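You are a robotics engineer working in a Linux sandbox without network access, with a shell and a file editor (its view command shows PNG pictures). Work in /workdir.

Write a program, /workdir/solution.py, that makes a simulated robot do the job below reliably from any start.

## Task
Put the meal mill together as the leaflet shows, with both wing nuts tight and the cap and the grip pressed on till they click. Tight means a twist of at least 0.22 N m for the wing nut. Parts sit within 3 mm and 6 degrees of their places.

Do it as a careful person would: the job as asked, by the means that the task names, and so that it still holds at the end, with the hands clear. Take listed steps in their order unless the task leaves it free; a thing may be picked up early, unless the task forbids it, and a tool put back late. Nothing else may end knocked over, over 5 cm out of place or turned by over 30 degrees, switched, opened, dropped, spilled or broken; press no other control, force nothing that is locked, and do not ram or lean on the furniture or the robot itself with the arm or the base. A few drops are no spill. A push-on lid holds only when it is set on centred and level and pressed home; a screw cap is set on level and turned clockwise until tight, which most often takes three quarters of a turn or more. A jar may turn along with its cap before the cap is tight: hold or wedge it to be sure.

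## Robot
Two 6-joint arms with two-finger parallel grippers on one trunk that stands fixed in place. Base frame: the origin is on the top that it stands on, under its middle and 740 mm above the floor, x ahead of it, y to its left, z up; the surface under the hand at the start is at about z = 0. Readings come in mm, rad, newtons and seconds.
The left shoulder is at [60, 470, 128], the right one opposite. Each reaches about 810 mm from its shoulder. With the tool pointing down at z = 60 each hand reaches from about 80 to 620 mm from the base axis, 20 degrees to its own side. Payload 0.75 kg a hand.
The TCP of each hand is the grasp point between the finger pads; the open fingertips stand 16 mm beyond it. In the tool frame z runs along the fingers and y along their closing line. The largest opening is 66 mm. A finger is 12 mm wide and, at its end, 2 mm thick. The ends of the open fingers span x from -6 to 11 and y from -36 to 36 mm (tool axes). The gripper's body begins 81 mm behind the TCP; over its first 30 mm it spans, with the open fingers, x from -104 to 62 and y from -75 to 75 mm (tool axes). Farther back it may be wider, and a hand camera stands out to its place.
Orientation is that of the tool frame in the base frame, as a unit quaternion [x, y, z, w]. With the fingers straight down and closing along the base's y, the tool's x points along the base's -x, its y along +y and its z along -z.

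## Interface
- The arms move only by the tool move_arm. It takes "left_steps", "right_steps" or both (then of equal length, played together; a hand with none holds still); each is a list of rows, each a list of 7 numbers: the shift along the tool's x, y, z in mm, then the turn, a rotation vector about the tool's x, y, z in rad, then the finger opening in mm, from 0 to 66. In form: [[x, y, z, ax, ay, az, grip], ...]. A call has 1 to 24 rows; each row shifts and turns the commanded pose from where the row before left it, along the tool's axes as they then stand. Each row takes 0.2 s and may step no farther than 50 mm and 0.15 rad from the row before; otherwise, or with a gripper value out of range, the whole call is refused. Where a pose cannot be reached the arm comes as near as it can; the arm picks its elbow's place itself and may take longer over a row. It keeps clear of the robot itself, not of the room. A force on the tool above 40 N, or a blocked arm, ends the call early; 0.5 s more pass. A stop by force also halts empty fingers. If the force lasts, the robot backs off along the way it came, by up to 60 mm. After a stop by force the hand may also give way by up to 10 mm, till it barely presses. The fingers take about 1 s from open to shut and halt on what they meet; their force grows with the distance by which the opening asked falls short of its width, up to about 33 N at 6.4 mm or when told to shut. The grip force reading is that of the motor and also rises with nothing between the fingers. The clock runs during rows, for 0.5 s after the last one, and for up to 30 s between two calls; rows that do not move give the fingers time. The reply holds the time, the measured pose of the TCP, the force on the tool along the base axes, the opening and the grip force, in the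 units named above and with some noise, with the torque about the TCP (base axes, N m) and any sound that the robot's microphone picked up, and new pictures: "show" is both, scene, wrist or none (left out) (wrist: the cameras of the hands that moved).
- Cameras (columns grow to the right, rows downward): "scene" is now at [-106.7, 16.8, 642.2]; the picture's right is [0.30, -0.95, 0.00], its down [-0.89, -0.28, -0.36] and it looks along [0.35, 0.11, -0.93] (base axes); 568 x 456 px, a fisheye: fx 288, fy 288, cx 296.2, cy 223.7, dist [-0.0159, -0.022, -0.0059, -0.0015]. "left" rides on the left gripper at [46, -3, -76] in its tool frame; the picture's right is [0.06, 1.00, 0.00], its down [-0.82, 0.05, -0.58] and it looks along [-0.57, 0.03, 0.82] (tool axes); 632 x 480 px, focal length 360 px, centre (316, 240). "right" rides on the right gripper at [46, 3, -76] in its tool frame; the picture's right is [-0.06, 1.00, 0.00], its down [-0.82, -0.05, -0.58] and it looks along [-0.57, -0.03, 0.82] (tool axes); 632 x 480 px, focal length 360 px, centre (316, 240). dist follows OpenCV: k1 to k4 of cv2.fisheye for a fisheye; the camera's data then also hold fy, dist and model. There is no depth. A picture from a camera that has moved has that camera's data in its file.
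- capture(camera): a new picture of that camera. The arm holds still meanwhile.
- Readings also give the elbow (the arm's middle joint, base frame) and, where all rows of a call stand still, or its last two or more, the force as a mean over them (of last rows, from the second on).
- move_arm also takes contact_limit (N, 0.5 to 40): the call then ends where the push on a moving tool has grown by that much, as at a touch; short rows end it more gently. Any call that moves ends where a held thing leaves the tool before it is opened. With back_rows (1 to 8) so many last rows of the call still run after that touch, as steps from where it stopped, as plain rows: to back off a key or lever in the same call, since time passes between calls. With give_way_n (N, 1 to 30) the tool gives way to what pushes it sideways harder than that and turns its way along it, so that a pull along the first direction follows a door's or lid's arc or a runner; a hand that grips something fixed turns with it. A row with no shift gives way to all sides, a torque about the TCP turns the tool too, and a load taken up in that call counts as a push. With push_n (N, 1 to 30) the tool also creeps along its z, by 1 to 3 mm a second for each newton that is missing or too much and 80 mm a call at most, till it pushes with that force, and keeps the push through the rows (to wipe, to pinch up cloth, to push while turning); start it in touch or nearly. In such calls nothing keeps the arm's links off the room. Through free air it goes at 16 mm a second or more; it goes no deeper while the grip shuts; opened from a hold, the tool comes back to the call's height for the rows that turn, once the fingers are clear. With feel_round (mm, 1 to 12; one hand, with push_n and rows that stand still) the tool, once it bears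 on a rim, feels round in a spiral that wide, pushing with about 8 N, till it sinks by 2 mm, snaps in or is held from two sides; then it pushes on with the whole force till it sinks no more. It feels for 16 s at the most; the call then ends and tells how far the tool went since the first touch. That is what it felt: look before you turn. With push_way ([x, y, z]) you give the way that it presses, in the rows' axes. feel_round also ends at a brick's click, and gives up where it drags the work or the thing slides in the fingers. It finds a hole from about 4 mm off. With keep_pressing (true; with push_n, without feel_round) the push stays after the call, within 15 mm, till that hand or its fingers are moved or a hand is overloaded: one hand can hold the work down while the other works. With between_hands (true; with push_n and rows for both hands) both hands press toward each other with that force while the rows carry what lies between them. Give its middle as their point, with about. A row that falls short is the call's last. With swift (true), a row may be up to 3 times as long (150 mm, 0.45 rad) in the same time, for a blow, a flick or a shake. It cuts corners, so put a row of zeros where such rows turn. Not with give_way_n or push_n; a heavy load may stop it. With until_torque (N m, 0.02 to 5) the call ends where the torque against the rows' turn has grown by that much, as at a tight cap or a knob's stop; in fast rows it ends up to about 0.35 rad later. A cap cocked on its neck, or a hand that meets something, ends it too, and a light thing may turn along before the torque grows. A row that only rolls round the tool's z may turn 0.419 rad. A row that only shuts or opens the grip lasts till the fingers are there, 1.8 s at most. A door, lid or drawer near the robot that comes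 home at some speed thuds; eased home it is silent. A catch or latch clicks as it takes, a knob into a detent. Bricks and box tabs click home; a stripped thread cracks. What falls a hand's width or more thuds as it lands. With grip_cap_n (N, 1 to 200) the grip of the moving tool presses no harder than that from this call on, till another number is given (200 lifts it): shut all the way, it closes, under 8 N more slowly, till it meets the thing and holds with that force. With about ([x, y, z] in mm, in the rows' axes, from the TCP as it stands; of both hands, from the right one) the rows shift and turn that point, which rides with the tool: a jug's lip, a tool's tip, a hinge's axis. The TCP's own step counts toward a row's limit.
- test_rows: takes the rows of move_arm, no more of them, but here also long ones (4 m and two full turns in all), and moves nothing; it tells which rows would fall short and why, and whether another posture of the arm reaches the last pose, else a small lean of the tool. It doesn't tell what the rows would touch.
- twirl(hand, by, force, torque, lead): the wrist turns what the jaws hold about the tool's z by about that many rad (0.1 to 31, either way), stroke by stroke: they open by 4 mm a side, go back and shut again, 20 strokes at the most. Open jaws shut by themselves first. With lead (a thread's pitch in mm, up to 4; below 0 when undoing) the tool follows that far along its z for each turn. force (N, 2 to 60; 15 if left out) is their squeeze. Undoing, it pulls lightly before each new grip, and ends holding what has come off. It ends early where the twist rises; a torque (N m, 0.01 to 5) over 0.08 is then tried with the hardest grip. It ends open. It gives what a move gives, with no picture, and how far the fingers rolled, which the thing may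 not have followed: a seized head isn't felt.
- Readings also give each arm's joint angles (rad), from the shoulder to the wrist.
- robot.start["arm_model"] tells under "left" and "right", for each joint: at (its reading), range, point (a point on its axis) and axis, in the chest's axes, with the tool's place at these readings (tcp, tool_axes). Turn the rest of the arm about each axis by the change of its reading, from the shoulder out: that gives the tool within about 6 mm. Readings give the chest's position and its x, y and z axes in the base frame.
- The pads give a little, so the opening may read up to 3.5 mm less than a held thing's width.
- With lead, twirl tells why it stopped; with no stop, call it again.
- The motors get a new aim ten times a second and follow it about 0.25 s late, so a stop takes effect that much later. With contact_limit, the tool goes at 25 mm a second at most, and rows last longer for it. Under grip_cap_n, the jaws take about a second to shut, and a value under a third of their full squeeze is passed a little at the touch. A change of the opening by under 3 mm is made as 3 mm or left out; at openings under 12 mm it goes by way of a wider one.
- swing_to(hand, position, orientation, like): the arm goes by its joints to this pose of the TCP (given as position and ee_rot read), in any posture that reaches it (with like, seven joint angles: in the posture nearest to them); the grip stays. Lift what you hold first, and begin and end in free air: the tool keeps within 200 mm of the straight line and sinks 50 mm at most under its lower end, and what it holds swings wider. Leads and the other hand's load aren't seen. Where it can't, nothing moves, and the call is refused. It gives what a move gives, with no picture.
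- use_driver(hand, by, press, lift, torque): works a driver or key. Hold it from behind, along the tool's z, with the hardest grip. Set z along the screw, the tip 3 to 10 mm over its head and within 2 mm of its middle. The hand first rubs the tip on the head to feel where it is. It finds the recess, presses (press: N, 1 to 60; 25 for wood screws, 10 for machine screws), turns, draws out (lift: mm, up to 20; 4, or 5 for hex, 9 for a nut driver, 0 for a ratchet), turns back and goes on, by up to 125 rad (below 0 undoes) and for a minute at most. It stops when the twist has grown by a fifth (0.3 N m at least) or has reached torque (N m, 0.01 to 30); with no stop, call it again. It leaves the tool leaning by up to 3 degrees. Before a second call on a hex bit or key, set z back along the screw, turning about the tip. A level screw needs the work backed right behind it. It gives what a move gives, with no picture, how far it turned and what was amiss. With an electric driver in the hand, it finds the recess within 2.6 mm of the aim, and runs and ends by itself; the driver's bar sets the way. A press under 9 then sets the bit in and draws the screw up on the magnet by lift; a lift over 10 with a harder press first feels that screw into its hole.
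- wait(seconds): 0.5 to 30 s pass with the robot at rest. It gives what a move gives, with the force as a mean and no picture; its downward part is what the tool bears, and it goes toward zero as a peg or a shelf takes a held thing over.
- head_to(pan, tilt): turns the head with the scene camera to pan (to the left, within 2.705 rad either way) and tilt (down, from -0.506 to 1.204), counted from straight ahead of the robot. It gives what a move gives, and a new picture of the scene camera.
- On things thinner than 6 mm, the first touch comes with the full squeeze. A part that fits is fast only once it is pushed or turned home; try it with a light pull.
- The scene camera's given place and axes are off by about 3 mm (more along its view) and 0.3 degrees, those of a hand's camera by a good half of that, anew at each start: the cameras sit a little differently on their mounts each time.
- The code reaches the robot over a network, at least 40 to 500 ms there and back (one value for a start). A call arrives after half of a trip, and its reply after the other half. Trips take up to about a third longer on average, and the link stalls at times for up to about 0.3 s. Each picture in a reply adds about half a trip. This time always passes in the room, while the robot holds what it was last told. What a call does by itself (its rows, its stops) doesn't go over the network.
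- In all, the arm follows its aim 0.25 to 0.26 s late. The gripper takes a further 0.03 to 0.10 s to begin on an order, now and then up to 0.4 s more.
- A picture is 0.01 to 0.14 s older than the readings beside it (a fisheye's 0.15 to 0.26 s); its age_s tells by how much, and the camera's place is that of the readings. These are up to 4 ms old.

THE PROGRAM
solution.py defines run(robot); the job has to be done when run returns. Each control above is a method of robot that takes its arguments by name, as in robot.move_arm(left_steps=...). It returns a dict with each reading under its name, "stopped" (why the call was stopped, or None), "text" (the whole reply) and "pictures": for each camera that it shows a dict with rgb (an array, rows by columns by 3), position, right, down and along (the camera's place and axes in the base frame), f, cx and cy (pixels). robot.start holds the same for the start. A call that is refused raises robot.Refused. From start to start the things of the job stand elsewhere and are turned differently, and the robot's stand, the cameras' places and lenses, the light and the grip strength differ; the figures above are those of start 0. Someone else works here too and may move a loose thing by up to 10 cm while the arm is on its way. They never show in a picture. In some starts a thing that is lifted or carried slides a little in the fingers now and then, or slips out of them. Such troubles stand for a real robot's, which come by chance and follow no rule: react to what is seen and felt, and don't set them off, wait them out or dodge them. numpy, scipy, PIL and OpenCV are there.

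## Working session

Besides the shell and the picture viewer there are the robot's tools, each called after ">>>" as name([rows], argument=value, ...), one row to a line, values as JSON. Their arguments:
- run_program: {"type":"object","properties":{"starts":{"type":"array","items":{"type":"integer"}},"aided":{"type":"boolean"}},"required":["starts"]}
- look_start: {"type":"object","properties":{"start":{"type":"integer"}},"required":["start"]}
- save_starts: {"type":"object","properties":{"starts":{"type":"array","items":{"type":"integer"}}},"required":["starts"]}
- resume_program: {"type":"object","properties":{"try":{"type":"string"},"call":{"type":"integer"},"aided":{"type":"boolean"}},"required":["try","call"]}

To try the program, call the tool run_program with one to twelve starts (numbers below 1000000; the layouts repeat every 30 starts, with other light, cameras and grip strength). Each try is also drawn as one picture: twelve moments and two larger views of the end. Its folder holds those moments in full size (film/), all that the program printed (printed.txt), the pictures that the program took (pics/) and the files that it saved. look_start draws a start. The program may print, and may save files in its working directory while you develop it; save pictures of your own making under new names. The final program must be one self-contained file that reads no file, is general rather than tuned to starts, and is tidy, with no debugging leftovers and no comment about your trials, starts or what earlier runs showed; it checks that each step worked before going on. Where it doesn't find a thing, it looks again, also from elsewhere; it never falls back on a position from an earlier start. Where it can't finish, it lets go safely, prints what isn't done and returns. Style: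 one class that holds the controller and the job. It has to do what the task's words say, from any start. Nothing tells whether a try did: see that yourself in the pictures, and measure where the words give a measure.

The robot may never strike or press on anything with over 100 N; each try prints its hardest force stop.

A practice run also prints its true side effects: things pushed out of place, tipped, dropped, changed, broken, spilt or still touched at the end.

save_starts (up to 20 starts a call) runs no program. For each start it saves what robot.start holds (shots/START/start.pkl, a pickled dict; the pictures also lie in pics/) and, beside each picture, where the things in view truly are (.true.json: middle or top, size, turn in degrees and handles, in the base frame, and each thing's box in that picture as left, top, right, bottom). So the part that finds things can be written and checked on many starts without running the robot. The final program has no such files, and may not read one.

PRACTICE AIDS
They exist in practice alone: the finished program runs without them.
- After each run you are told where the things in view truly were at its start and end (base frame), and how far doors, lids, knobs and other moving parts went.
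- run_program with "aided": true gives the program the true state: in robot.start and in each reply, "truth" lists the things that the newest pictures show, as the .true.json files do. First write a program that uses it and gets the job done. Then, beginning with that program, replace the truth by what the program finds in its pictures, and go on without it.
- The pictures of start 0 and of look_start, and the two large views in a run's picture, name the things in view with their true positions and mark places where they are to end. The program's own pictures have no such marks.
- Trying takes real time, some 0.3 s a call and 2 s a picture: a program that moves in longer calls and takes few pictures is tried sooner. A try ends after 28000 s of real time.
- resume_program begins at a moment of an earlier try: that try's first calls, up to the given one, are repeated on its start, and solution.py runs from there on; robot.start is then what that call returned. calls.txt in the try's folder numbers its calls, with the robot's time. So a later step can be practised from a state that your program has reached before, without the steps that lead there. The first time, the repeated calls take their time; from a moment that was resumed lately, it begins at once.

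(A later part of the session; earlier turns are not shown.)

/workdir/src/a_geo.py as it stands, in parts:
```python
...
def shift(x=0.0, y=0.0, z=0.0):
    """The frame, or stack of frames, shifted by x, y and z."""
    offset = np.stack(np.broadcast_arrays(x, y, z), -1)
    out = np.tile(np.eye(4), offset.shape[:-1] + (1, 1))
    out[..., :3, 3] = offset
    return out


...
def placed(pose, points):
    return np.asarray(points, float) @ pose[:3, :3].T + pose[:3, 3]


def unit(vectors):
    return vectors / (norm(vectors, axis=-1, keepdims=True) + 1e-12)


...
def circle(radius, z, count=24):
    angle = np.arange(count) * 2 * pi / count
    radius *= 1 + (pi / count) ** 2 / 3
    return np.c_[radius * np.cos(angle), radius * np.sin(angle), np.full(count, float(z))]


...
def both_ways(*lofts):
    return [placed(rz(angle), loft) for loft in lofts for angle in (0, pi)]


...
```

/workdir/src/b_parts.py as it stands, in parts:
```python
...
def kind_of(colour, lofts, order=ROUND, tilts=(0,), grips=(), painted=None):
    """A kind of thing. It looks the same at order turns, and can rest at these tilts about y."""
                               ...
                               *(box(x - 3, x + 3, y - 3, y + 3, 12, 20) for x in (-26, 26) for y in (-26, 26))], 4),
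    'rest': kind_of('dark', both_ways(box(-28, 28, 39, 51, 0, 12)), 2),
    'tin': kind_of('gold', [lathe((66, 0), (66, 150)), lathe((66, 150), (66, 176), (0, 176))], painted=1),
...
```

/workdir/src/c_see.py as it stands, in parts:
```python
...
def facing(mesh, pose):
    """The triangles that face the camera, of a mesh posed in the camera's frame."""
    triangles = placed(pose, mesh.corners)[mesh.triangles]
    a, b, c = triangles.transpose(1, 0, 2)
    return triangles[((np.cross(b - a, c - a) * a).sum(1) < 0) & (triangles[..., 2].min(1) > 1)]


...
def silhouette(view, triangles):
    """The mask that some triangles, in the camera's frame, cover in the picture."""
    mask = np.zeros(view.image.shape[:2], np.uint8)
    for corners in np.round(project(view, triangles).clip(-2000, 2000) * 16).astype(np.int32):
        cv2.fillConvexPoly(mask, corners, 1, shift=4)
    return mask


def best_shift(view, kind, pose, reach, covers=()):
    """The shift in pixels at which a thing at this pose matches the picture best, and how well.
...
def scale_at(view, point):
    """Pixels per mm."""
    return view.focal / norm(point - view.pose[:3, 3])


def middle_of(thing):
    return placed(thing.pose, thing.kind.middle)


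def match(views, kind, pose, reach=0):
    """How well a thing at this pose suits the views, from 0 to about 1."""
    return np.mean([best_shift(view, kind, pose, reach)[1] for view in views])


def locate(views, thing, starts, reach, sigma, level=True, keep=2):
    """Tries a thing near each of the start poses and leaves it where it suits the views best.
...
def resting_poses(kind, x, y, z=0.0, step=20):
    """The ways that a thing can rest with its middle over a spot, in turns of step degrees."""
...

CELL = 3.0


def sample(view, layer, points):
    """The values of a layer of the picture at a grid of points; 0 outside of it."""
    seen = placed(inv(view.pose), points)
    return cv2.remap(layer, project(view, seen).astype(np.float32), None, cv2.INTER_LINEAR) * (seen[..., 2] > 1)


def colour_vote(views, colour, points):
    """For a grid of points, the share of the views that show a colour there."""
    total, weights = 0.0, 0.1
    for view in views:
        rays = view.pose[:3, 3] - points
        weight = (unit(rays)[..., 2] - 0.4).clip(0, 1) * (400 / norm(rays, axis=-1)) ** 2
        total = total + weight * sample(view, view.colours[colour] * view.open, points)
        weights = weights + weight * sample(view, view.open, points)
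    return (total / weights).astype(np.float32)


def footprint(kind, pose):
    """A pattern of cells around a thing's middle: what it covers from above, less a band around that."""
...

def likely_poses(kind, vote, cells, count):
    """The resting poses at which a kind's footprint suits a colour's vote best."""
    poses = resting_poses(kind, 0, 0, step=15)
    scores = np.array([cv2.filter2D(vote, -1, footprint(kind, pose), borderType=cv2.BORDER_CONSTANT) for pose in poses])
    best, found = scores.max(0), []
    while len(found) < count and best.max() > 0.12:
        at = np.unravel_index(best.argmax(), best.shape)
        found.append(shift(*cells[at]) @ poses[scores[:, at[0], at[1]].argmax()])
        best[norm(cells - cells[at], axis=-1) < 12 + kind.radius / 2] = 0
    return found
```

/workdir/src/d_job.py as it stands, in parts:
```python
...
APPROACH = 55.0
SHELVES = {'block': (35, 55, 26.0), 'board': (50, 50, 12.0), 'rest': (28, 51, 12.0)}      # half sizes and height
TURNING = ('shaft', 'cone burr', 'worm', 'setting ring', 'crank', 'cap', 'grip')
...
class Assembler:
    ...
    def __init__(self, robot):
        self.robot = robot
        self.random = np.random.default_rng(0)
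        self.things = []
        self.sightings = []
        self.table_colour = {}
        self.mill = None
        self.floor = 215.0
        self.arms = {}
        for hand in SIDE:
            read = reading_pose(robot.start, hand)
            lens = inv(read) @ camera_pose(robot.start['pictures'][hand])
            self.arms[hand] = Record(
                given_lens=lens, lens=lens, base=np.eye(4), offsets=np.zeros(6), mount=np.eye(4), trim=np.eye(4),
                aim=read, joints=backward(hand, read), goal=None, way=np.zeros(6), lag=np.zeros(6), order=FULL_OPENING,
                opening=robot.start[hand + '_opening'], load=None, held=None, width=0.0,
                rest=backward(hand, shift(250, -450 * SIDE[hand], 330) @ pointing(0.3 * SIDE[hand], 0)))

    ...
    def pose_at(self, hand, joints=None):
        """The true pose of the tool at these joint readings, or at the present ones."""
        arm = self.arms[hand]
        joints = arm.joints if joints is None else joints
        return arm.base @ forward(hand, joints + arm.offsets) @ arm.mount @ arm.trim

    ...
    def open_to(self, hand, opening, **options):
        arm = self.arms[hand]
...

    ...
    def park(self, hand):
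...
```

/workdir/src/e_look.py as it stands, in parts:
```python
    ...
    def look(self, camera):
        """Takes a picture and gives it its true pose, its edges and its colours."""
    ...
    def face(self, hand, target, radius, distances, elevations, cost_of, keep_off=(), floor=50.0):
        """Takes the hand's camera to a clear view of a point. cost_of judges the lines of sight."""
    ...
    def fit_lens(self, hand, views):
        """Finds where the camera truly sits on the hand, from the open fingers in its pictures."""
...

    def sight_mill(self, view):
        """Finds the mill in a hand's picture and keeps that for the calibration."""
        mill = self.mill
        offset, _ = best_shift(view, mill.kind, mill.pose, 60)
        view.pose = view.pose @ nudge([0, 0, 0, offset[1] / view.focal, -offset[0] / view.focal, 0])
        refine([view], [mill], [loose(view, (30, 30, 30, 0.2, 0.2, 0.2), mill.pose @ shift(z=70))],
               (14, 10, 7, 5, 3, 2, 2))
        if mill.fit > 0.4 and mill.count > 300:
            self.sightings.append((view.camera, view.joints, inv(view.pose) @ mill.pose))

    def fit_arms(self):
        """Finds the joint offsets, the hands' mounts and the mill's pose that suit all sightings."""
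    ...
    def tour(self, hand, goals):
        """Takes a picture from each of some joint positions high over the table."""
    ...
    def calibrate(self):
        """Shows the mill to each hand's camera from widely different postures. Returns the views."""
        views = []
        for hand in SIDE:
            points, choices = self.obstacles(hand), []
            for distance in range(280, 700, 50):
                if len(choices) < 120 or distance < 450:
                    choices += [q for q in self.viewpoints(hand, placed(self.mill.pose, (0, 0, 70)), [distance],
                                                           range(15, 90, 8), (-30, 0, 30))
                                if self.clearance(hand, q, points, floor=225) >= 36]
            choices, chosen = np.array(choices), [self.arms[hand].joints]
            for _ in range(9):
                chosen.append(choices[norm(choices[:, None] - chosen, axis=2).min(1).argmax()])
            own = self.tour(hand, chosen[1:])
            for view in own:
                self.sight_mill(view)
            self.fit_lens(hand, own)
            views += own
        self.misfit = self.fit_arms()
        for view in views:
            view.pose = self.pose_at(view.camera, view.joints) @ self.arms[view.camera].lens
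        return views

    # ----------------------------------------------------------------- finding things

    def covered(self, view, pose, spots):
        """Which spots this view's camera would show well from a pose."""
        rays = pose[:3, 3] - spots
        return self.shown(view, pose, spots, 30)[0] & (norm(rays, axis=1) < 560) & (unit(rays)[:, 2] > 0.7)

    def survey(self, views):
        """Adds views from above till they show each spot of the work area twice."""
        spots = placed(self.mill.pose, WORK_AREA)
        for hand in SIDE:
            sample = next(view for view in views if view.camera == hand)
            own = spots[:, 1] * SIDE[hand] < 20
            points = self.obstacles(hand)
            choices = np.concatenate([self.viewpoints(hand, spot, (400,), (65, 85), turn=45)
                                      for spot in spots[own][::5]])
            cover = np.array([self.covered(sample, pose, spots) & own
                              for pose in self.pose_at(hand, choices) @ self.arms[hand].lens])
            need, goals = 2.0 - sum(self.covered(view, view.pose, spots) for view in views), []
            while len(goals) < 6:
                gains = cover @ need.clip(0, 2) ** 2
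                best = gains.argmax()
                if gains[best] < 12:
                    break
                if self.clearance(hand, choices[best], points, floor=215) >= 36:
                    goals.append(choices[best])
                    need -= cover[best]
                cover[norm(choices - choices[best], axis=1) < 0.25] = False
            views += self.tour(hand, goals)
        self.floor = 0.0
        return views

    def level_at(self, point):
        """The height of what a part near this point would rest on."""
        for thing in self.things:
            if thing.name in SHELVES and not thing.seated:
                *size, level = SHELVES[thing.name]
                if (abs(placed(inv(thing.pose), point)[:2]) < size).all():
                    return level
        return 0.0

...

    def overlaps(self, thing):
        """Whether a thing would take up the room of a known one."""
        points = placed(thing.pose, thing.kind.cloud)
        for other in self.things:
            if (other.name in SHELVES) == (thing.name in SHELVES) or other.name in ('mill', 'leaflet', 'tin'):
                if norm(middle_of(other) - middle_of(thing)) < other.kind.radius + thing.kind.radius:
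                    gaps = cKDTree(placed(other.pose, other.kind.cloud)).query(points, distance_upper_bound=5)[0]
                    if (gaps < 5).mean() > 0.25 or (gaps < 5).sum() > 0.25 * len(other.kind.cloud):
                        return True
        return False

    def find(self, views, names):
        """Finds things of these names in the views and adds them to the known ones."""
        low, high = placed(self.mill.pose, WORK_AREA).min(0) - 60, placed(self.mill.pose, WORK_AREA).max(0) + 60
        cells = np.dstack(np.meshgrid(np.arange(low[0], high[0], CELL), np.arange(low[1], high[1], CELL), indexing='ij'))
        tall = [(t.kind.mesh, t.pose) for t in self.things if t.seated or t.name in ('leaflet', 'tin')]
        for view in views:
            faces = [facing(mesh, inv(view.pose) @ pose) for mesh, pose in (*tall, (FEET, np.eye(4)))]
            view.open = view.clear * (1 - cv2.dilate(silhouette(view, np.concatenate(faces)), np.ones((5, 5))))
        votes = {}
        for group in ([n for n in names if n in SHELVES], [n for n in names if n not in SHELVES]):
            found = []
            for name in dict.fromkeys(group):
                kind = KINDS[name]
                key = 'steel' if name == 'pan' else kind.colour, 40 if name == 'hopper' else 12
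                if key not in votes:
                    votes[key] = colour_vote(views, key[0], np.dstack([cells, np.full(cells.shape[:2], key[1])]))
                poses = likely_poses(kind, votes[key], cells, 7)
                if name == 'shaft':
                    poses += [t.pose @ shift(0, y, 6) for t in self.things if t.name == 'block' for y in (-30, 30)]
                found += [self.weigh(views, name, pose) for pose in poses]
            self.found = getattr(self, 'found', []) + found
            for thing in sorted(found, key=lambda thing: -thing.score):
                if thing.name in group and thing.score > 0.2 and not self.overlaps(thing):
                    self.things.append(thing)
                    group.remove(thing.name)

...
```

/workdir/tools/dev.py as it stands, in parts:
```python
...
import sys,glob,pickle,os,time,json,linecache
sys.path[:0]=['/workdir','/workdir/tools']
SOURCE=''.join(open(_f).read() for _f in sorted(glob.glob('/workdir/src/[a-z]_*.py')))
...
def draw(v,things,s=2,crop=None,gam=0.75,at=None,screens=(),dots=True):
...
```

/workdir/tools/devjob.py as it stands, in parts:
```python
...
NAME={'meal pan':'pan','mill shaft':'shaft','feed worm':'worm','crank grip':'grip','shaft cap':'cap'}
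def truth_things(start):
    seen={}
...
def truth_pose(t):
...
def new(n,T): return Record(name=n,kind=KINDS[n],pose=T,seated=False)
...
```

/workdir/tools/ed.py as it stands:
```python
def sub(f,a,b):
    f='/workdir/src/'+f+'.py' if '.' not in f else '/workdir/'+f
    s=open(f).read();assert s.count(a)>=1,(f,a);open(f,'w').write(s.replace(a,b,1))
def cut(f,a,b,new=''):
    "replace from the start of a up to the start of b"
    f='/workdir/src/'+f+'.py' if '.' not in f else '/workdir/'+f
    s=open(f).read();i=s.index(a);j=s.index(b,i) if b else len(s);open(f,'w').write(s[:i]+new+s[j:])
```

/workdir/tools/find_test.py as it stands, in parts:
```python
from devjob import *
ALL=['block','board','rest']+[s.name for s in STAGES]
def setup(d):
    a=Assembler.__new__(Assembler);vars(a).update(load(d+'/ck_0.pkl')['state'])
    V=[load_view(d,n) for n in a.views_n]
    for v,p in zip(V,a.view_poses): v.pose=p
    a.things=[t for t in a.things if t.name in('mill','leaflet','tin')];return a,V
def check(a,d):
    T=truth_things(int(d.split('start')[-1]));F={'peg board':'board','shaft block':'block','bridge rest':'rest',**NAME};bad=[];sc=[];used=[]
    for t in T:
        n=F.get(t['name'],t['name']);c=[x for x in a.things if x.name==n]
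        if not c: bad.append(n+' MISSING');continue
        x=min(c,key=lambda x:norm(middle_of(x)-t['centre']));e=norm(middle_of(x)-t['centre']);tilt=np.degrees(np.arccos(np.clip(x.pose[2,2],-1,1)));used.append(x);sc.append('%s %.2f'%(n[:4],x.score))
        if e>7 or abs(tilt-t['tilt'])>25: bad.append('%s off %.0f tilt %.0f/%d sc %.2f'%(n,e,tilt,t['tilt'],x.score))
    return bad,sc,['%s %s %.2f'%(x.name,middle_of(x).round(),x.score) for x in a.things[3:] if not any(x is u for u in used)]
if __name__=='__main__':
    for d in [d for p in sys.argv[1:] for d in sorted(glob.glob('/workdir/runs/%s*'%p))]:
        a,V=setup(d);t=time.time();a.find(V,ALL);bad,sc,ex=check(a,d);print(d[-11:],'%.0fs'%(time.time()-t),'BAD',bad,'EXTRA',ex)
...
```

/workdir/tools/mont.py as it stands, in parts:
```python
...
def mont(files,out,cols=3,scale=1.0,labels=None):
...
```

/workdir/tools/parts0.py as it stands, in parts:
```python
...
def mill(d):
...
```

View /workdir/view/a.png

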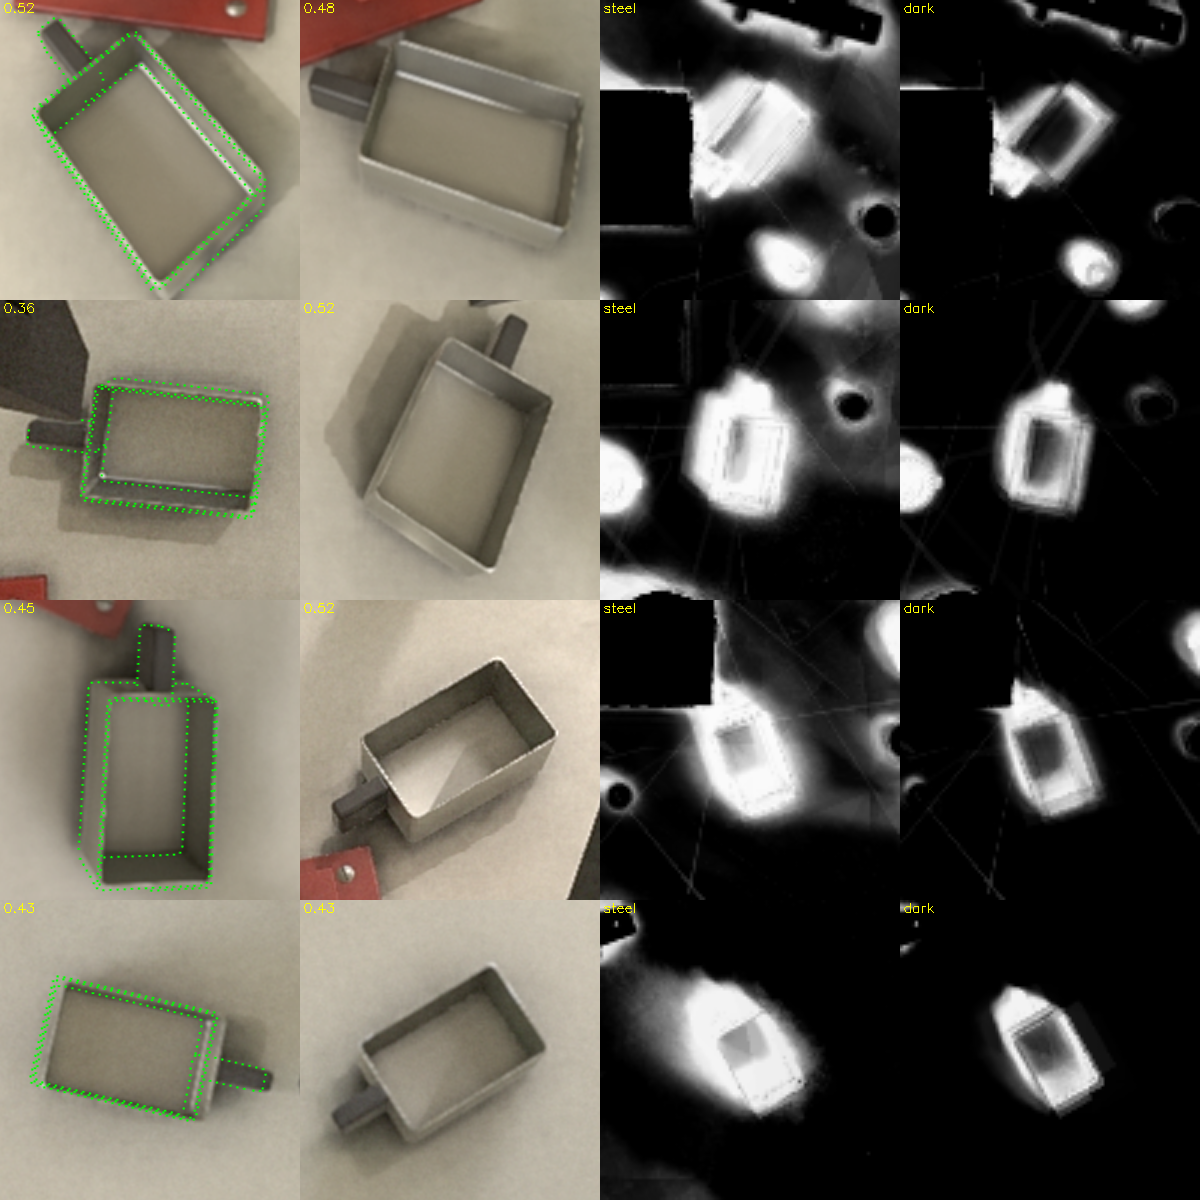

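```bash
cd /workdir; cat > /tmp/e.py <<'E'
import sys;sys.path[:0]=['/workdir/tools']
from ed import *
sub('b_parts',"""    'rest': kind_of('dark', both_ways(box(-28, 28, 39, 51, 0, 12)), 2),""","""    'rest': kind_of('brown', [box(-6, 6, -39, 39, 0, 12), *both_ways(box(-28, 28, 39, 51, 0, 12))], 2),""")
cut('d_job',"SHELVES =","TURNING","""SHELVES = {'mill': (74, 84, 8.0), 'block': (35, 55, 26.0), 'board': (50, 50, 12.0), 'rest': (28, 51, 12.0)}
""")
sub('d_job',"        self.sightings = []\n","        self.sightings = []\n        self.misses = []\n")
sub('d_job',"width=0.0,","width=0.0, view=None,")
cut('e_look',"            own = self.tour(hand, chosen[1:])","    # ----------------------------------------------------------------- finding things","""            own = self.tour(hand, chosen[1:])
            for view in own:
                self.sight_mill(view, 60)
            self.fit_lens(hand, own)
            self.arms[hand].view = own[0]
            views += own
        for again in (True, False):
            self.misfit = self.fit_arms()
            self.sightings = []
            for view in views:
                view.pose = self.pose_at(view.camera, view.joints) @ self.arms[view.camera].lens
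                if again:
                    self.sight_mill(view, 12)
        return views

""")
sub('e_look',"def sight_mill(self, view):","def sight_mill(self, view, reach):")
sub('e_look',"best_shift(view, mill.kind, mill.pose, 60)","best_shift(view, mill.kind, mill.pose, reach)")
sub('e_look',"            sample = next(view for view in views if view.camera == hand)\n","")
sub('e_look',"self.covered(sample, pose, spots)","self.covered(self.arms[hand].view, pose, spots)")
sub('e_look',"need, goals = 2.0 - sum(self.covered(view, view.pose, spots) for view in views), []","need, goals = 2.0 - sum((self.covered(view, view.pose, spots) for view in views), 0 * spots[:, 0]), []")
sub('e_look',"            while len(goals) < 6:","            while len(goals) < 9:")
sub('e_look',"gains = cover @ need.clip(0, 2) ** 2","gains = cover @ need.clip(0, 2) ** 2 * self.random.uniform(0.9, 1.0, len(cover))")
cut('e_look',"    def level_at(","    def overlaps(",'''    def levels_at(self, name, point):
        """The heights at which a thing of this name could rest near a point."""
        levels = {0.0, 12.0} if name == 'bridge' else {0.0}
        for thing in self.things:
            if thing.name in SHELVES and name not in SHELVES:
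                *size, level = SHELVES[thing.name]
                if (abs(placed(inv(thing.pose), point)[:2]) < np.add(size, 8)).all():
                    levels.add(level)
        return levels

    def fitted(self, views, name, middle, reach):
        """A thing of this name, resting near a point in the way that suits the views best."""
        kind, trials = KINDS[name], []
        groups = [resting_poses(kind, *middle[:2], level, int(np.clip(300 / kind.radius, 4, 18)))
                  for level in self.levels_at(name, middle)]
        if name == 'shaft' and middle[2] > 60:
            groups = [shift(*middle[:2], 6) @ rz(radians(np.arange(0, 90, 10)))]
        for starts in groups:
            trials.append(Record(name=name, kind=kind, seated=False, sure=False))
            locate(views, trials[-1], starts, reach, (5, 5, 0.3, 0.002, 0.002, 0.2))
        return max(trials, key=lambda thing: thing.score)

    def weigh(self, views, name, middle):
        """A thing of this name near a point, placed and scored by the views that show it best."""
        radius = KINDS[name].radius
        ring = (middle + circle(min(radius * 0.6, 40), 0, 8))[None]
        merits = [sample(view, view.open, ring).mean() ** 2 * scale_at(view, middle)
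                  * unit(view.pose[:3, 3] - middle)[2] for view in views]
        views = [views[i] for i in np.argsort(merits)[:-5:-1] if merits[i] > 0.3 * max(merits)]
        if not views:
            return Record(name=name, score=0.0)
        thing = self.fitted(views[:1], name, middle, 6 + radius / 4)
        thing.score = match(views, thing.kind, thing.pose, 3) - 0.15 * (name == 'shaft' and middle[2] < 60)
        thing.score -= 0.12 * sum(n == name and norm(spot - middle_of(thing)) < 15 for n, spot in self.misses)
        return thing

''')
sub('e_look',"""            if (other.name in SHELVES) == (thing.name in SHELVES) or other.name in ('mill', 'leaflet', 'tin'):
                if norm(middle_of(other) - middle_of(thing)) < other.kind.radius + thing.kind.radius:
                    gaps = cKDTree(placed(other.pose, other.kind.cloud)).query(points, distance_upper_bound=5)[0]
                    if (gaps < 5).mean() > 0.25 or (gaps < 5).sum() > 0.25 * len(other.kind.cloud):
                        return True
""","""            if ((other.name not in SHELVES or thing.name in SHELVES)
                    and norm(middle_of(other) - middle_of(thing)) < other.kind.radius + thing.kind.radius):
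                gaps = cKDTree(placed(other.pose, other.kind.cloud)).query(points, distance_upper_bound=5)[0]
                if (gaps < 5).mean() > 0.25 or (gaps < 5).sum() > 0.25 * len(other.kind.cloud):
                    return True
""")
cut('e_look',"        votes = {}\n",None,'''        votes, names = {}, list(names)
        for shelves in (True, False):
            found = []
            for name in dict.fromkeys(name for name in names if (name in SHELVES) == shelves):
                kind = KINDS[name]
                key = kind.colour, 40 if name == 'hopper' else 12
                if key not in votes:
                    votes[key] = colour_vote(views, key[0], np.dstack([cells, np.full(cells.shape[:2], key[1])]))
                spots = likely_spots(kind, votes[key], cells, 7)
                if name == 'shaft':
                    spots += [placed(t.pose, (0, y, 104)) for t in self.things if t.name == 'block' for y in (-30, 30)]
                found += [self.weigh(views, name, spot) for spot in spots]
            self.found = getattr(self, 'found', []) + found
            for thing in sorted(found, key=lambda thing: -thing.score):
                if thing.name in names and thing.score > 0.2 and not self.overlaps(thing):
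                    self.things.append(thing)
                    names.remove(thing.name)
                    if thing.name == 'bridge' and thing.pose[2, 3] > 6 and not self.all_named('rest'):
                        self.things.append(Record(name='rest', kind=KINDS['rest'], seated=False,
                                                  pose=shift(z=-12) @ thing.pose))

    def all_named(self, name):
        return [thing for thing in self.things if thing.name == name]

    def missing(self):
        """The names of the parts that have not been found."""
        names = [step.name for step in STAGES]
        for thing in self.things:
            if thing.name in names:
                names.remove(thing.name)
        return names

    def forget(self, thing):
        """Drops a part that is no longer where it was, and notes that place."""
        self.things = [other for other in self.things if other is not thing]
        self.misses.append((thing.name, middle_of(thing)))

    def views_of(self, middle, radius, distance, elevation, count=1, earlier=()):
        """Pictures of a point on the table, from as many sides."""
        views = list(earlier)

        def cost_of(rays):
            steep = abs(np.degrees(np.arcsin(unit(rays)[:, 2])) + elevation) / 40
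            alike = sum((unit(rays) @ view.pose[:3, 2] - 0.7).clip(0, 1) * 8 for view in views)
            return steep + alike + norm(rays, axis=1) / 150 + self.random.uniform(0, 0.1, len(rays))

        for _ in range(count):
            for hand in sorted(SIDE, key=lambda hand: norm(SHOULDER[hand] - middle)):
                self.park(OTHER[hand])
                if self.face(hand, middle, radius, distance + np.array([0, 40, 90]), (42, 54, 64, 75, 85), cost_of):
                    views.append(self.look(hand))
                    break
        return views

    def search(self, name, everywhere):
        """Looks for a lost part around where it was last, or on the whole table."""
        spots = [spot for missed, spot in self.misses if missed == name]
        if everywhere or not spots:
            for hand in SIDE:
                self.park(hand)
                self.open_to(hand, FULL_OPENING)
            views = self.survey([])
        else:
            views = self.views_of(spots[-1] * (1, 1, 0), 90, 340, 78, 3)
        self.find(views, self.missing())

    def inspect(self, thing):
        """Looks closely at a loose part, and finds out what it is and how it rests.

        Returns whether it is the part that it was taken for.
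        """
        name, kind, middle = thing.name, thing.kind, middle_of(thing)
        shot = middle, kind.radius + 12, 130 + kind.radius * 1.3, 62 if name == 'shaft' else 75
        views = self.views_of(*shot)
        if not views:
            return False
        doubted = self.missing() + [t.name for t in self.things if t.kind.grips and not t.sure]
        rivals = {other for other in doubted if other != name and KINDS[other].colour == kind.colour
                  and 0.6 < KINDS[other].radius / kind.radius < 1.6 and kind.radius < 45 and not thing.sure}
        best = max((self.fitted(views, other, middle, 14) for other in (name, *rivals)),
                   key=lambda trial: trial.score + 0.02 * (trial.name == name))
        if best.kind.order in (2, 4) and abs(best.pose[2, 2]) > 0.9:
            starts = best.pose @ rz(radians(np.arange(0, 360 / best.kind.order, 5)))
            locate(views, best, starts, 1, (2, 2, 0.5, 0.002, 0.002, 0.1), keep=4)
        if 0.2 < best.score < 0.55 and not (name == 'shaft' and middle[2] > 60):
            views = self.views_of(middle_of(best), *shot[1:], earlier=views)
            locate(views, best, leaning_poses(best), 5, (5, 5, 3, 0.1, 0.1, 0.2), keep=5)
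        if best.score < 0.35:
            self.forget(thing)
            return False
        if best.name != name and best.name not in self.missing():
            double = min((t for t in self.all_named(best.name) if not t.sure), key=lambda t: t.score)
            double.name, double.kind = name, kind
        vars(thing).update(vars(best), sure=True)
        return best.name == name
''')
cut('c_see',"def likely_poses(",None,'''def likely_spots(kind, vote, cells, count):
    """The points at which a kind's footprint, as it could rest, suits a colour's vote best."""
    best = np.max([cv2.filter2D(vote, -1, footprint(kind, pose), borderType=cv2.BORDER_CONSTANT)
                   for pose in resting_poses(kind, 0, 0, step=15)], axis=0)
    found = []
    while len(found) < count and best.max() > 0.12:
        at = np.unravel_index(best.argmax(), best.shape)
        found.append(np.append(cells[at], placed(kind.rests[0], kind.middle)[2]))
        best[norm(cells - cells[at], axis=-1) < 12 + kind.radius / 2] = 0
    return found
''')
sub('c_see',"CELL = 3.0\n",'''def leaning_poses(thing):
    """A thing's pose, and those in which it leans on something with one side."""
    middle, corners, poses = shift(*middle_of(thing)), thing.kind.mesh.corners, [thing.pose]
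    for rise, heading in product((6, 12, 20), radians(np.arange(0, 360, 45))):
        pose = middle @ rz(heading) @ ry(rise / (2 * thing.kind.radius)) @ rz(-heading) @ inv(middle) @ thing.pose
        poses.append(shift(z=-placed(pose, corners)[:, 2].min()) @ pose)
    return poses


CELL = 3.0
''')
sub('tools/find_test.py',"ALL=['block','board','rest']","ALL=['block','board']")
sub('tools/find_test.py',"return a,V","a.misses=[];return a,V")
sub('tools/find_test.py',"x.score) for x in a.things[3:]","getattr(x,'score',0)) for x in a.things[3:]")
sub('tools/find_test.py',"sc.append('%s %.2f'%(n[:4],x.score))","x.score=getattr(x,'score',0);sc.append('%s %.2f'%(n[:4],x.score))")
E
python /tmp/e.py; V=1 python tools/find_test.py 025
```

```text
/025_start1 33s BAD [] EXTRA ['block [281. 240.  13.] 0.69', 'rest [ 486. -113.    6.] 0.00', 'spacer [356. 533.  10.] 0.80']
    pan 0.49 shaf 0.42 cone 0.64 ring 0.49 worm 0.73 hopp 0.47 spac 0.78 brid 0.84 bush 0.80 sett 0.87 cran 0.54 wing 0.73 wing 0.73 grip 0.70 cap 0.83 boar 0.67
025_start15 36s BAD [] EXTRA ['board [253. 398.  10.] 0.65', 'rest [455. -76.   6.] 0.00', 'cap [518. 100.  10.] 0.82']
    pan 0.53 shaf 0.38 cone 0.62 ring 0.41 worm 0.79 hopp 0.47 spac 0.74 spac 0.78 brid 0.82 bush 0.77 sett 0.85 cran 0.49 wing 0.73 wing 0.62 grip 0.74 bloc 0.79
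/025_start3 34s BAD ['pan off 10 tilt 0/0 sc 0.32', 'worm off 1 tilt 180/0 sc 0.77', 'spacer off 396 tilt 0/0 sc 0.46', 'cap off 554 tilt 0/0 sc 0.88'] EXTRA ['block [140. 122.  13.] 0.76', 'board [259. 302.  10.] 0.75', 'rest [ 416. -319.    6.] 0.00', 'spacer [500. -52.   9.] 0.56']
    pan 0.32 shaf 0.60 cone 0.66 ring 0.43 worm 0.77 hopp 0.35 spac 0.46 spac 0.46 brid 0.82 bush 0.77 sett 0.86 cran 0.52 wing 0.74 wing 0.79 grip 0.71 cap 0.88
/025_start7 33s BAD ['shaft off 7 tilt 0/0 sc 0.44', 'worm off 5 tilt 180/0 sc 0.81', 'crank off 225 tilt 0/0 sc 0.42'] EXTRA ['block [255. 153.  13.] 0.73', 'board [258. 301.  10.] 0.72', 'rest [ 453. -246.    6.] 0.00']
    pan 0.50 shaf 0.44 cone 0.75 ring 0.55 worm 0.81 hopp 0.34 spac 0.72 spac 0.72 brid 0.84 bush 0.71 sett 0.82 cran 0.42 wing 0.74 wing 0.74 grip 0.66 cap 0.83
```

```bash
cd /workdir; cat > /tmp/t.py <<'E'
import sys;sys.path[:0]=['/workdir/tools']
from find_test import *
ims=[];lab=[]
for d,names in (('025_start3',['spacer','cap','pan']),('025_start7',['crank'])):
    d='/workdir/runs/'+d;a,V=setup(d);a.find(V,['block','board']+names)
    T=[new(*truth_pose(t)) for t in truth_things(int(d.split('start')[-1])) if NAME.get(t['name'],t['name']) in names]
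    print([(t.name,middle_of(t).round()) for t in T])
    for n in names: print(n,[(middle_of(t).round().tolist(),round(float(t.score),2)) for t in a.found if t.name==n and t.score>0])
    for th in T:
        m=middle_of(th);ring=(m+circle(min(40,th.kind.radius*.6),0,8))[None]
        mer=[sample(v,v.open,ring).mean()**2*scale_at(v,m)*unit(v.pose[:3,3]-m)[2] for v in V]
        for i in np.argsort(mer)[:-4:-1]:
            v=V[i];ims.append(draw(v,[th],2,260,at=m));lab.append('%s %.2f m%.2f'%(th.name,best_shift(v,th.kind,th.pose,4)[1],mer[i]))
mont(ims,'/workdir/view/a.png',6,1,lab)
E
python /tmp/t.py
```

```text
[('pan', array([ 226., -148.,   17.])), ('spacer', array([384.,  68.,  10.])), ('spacer', array([207., 421.,  10.])), ('cap', array([498., -51.,  10.]))]
spacer [([500.0, -52.0, 9.0], 0.56), ([386.0, 68.0, 10.0], 0.46), ([210.0, 421.0, 10.0], 0.81), ([614.0, 33.0, 9.0], 0.42), ([506.0, 63.0, 9.0], 0.36), ([355.0, -482.0, 9.0], 0.34), ([333.0, -500.0, 9.0], 0.28)]
cap [([498.0, -51.0, 10.0], 0.74), ([385.0, 68.0, 10.0], 0.48), ([212.0, 424.0, 10.0], 0.88), ([608.0, 32.0, 10.0], 0.47), ([507.0, 67.0, 10.0], 0.49), ([354.0, -483.0, 10.0], 0.37), ([333.0, -498.0, 10.0], 0.32)]
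pan [([347.0, -290.0, 17.0], 0.17), ([289.0, -361.0, 17.0], 0.19), ([387.0, 215.0, 17.0], 0.17), ([206.0, -179.0, 17.0], 0.28), ([348.0, 259.0, 17.0], 0.07), ([235.0, -143.0, 17.0], 0.32), ([405.0, 257.0, 17.0], 0.16)]
[('crank', array([485.,   3.,  23.]))]
crank [([489.0, 5.0, 22.0], 0.4), ([467.0, -221.0, 23.0], 0.42), ([485.0, 30.0, 23.0], 0.22), ([474.0, -32.0, 22.0], 0.24), ([354.0, -472.0, 22.0], 0.24), ([481.0, -265.0, 22.0], 0.34), ([327.0, -424.0, 22.0], 0.2)]
```

View /workdir/view/a.png

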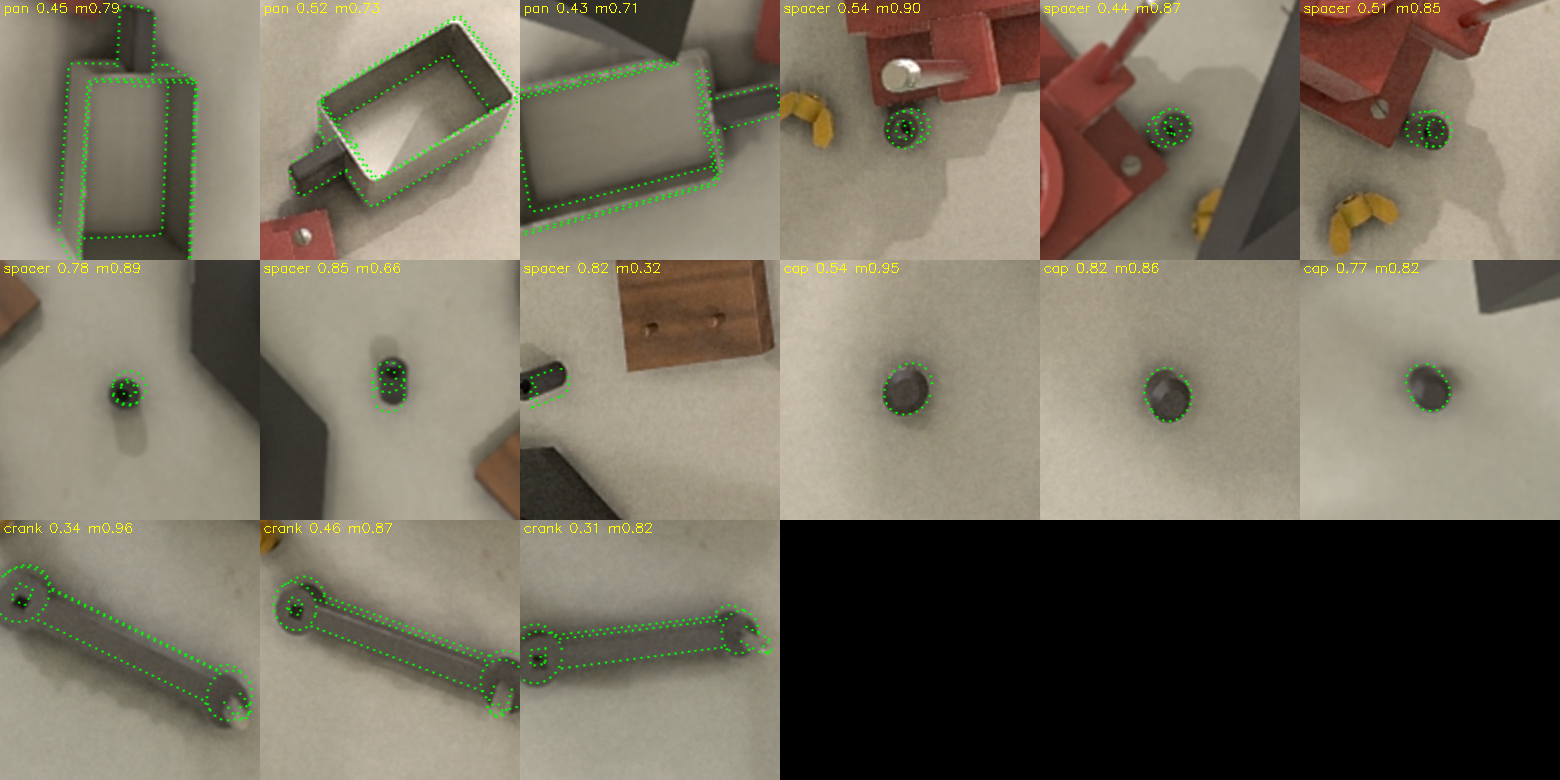

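```bash
cd /workdir; cat > /tmp/e.py <<'E'
import sys;sys.path[:0]=['/workdir/tools']
from ed import *
cut('e_look',"    def weigh(","    def all_named(",'''    def weigh(self, views, name, middle):
        """A thing of this name near a point, placed and scored by the views that show it best."""
        radius = KINDS[name].radius
        ring = (middle + circle(min(radius * 0.6, 40), 0, 8))[None]
        merits = [sample(view, view.open, ring).mean() ** 2 * scale_at(view, middle)
                  * unit(view.pose[:3, 3] - middle)[2] for view in views]
        views = [views[i] for i in np.argsort(merits)[:-5:-1] if merits[i] > 0.3 * max(merits)]
        if not views:
            return Record(name=name, score=0.0)
        thing = self.fitted(views[:1], name, middle, 6 + radius / 4)
        doubt = 0.12 * sum(n == name and norm(spot - middle_of(thing)) < 15 for n, spot in self.misses)
        doubt += 0.15 * (name == 'shaft' and middle[2] < 60)
        return Record(name=name, thing=thing, views=views, doubt=doubt,
                      score=match(views, thing.kind, thing.pose, 3) - doubt)

    def find(self, views, names):
        """Finds things of these names in the views and adds them to the known ones."""
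        low, high = placed(self.mill.pose, WORK_AREA).min(0) - 60, placed(self.mill.pose, WORK_AREA).max(0) + 60
        cells = np.dstack(np.meshgrid(*(np.arange(low[i], high[i], CELL) for i in (0, 1)), indexing='ij'))
        for view in views:
            view.open = view.clear * ~cover(view, Record(kind=Record(mesh=FEET), pose=np.eye(4)))
            for thing in self.things:
                if thing.name not in SHELVES or thing is self.mill:
                    view.open *= ~cover(view, thing, 10)
                    explain(view, thing)
        votes, names = {}, list(names)
        for shelves in (True, False):
            leads = []
            for name in dict.fromkeys(name for name in names if (name in SHELVES) == shelves):
                kind = KINDS[name]
                key = kind.colour, 40 if name == 'hopper' else 12
                if key not in votes:
                    votes[key] = colour_vote(views, key[0], np.dstack([cells, np.full(cells.shape[:2], key[1])]))
                spots = likely_spots(kind, votes[key], cells, 7)
                if name == 'shaft':
                    spots[:0] = [placed(t.pose, (0, y, 104)) for t in self.all_named('block') for y in (-30, 30)]
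                for number, spot in enumerate(spots):
                    leads.append(self.weigh(views, name, spot))
                    if kind.radius > 60 and number and max(t.score for t in leads if t.name == name) > 0.42:
                        break
            while True:
                lead = max((t for t in leads if t.name in names and t.score > 0.2), key=lambda t: t.score, default=None)
                if lead is None:
                    break
                thing, before = lead.thing, lead.score
                lead.score = thing.score = match(lead.views, thing.kind, thing.pose, 3) - lead.doubt
                if lead.score > before - 0.01:
                    self.adopt(thing, views)
                    names.remove(thing.name)
                    lead.score = 0.0

    def adopt(self, thing, views):
        """Adds a thing to the known ones, so that nothing else is seen in its place."""
        self.things.append(thing)
        for view in views:
            if thing.name not in SHELVES:
                explain(view, thing)
            else:
                view.colours['brown'] *= ~cover(view, thing)
        if thing.name == 'bridge' and thing.pose[2, 3] > 6 and not self.all_named('rest'):
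            self.things.append(Record(name='rest', kind=KINDS['rest'], seated=False, pose=shift(z=-12) @ thing.pose))

''')
sub('c_see',"def colour_vote(",'''def cover(view, thing, level=-1.0):
    """Where a thing, or what it has above a level, shows in a picture, with a small margin."""
    triangles = facing(thing.kind.mesh, inv(view.pose) @ thing.pose)
    triangles = triangles[placed(view.pose, triangles)[..., 2].max(1) > level]
    return cv2.dilate(silhouette(view, triangles), np.ones((7, 7))) > 0


def explain(view, thing):
    """Takes a known thing's edges and its colour out of a picture."""
    view.edges[cover(view, thing, 10)] = 0
    whole = cover(view, thing)
    for colour in ('dark', 'steel') if thing.kind.colour in ('dark', 'steel') else (thing.kind.colour,):
        view.colours[colour][whole] = 0


def colour_vote(''')
sub('e_look',"self.fitted(views, other, middle, 14)","self.fitted(views, other, middle, 10 + kind.radius / 4)")
E
python /tmp/e.py; V=1 python tools/find_test.py 025
```

```text
/025_start1 22s BAD [] EXTRA ['block [281. 240.  13.] 0.69', 'rest [ 486. -113.    6.] 0.00', 'spacer [356. 533.  10.] 0.80']
    pan 0.54 shaf 0.42 cone 0.64 ring 0.49 worm 0.73 hopp 0.46 spac 0.78 brid 0.84 bush 0.80 sett 0.87 cran 0.54 wing 0.73 wing 0.73 grip 0.70 cap 0.83 boar 0.68
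025_start15 25s BAD [] EXTRA ['board [253. 398.  10.] 0.66', 'rest [455. -76.   6.] 0.00', 'cap [518. 100.  10.] 0.82']
    pan 0.53 shaf 0.38 cone 0.62 ring 0.41 worm 0.79 hopp 0.47 spac 0.74 spac 0.78 brid 0.82 bush 0.77 sett 0.85 cran 0.49 wing 0.73 wing 0.62 grip 0.74 bloc 0.79
/025_start3 25s BAD ['pan off 8 tilt 0/0 sc 0.42', 'worm off 1 tilt 180/0 sc 0.77', 'spacer off 396 tilt 0/0 sc 0.46', 'cap off 554 tilt 0/0 sc 0.88'] EXTRA ['block [140. 122.  13.] 0.76', 'board [259. 302.  10.] 0.75', 'rest [ 416. -319.    6.] 0.00', 'spacer [500. -52.   9.] 0.56']
    pan 0.42 shaf 0.59 cone 0.66 ring 0.43 worm 0.77 hopp 0.34 spac 0.46 spac 0.46 brid 0.82 bush 0.77 sett 0.86 cran 0.52 wing 0.74 wing 0.79 grip 0.71 cap 0.88
/025_start7 24s BAD ['shaft off 7 tilt 0/0 sc 0.44', 'worm off 5 tilt 180/0 sc 0.81'] EXTRA ['block [255. 153.  13.] 0.73', 'board [258. 301.  10.] 0.72', 'rest [ 453. -246.    6.] 0.00']
    pan 0.50 shaf 0.44 cone 0.75 ring 0.55 worm 0.81 hopp 0.32 spac 0.72 spac 0.72 brid 0.84 bush 0.71 sett 0.82 cran 0.40 wing 0.74 wing 0.74 grip 0.66 cap 0.83
```

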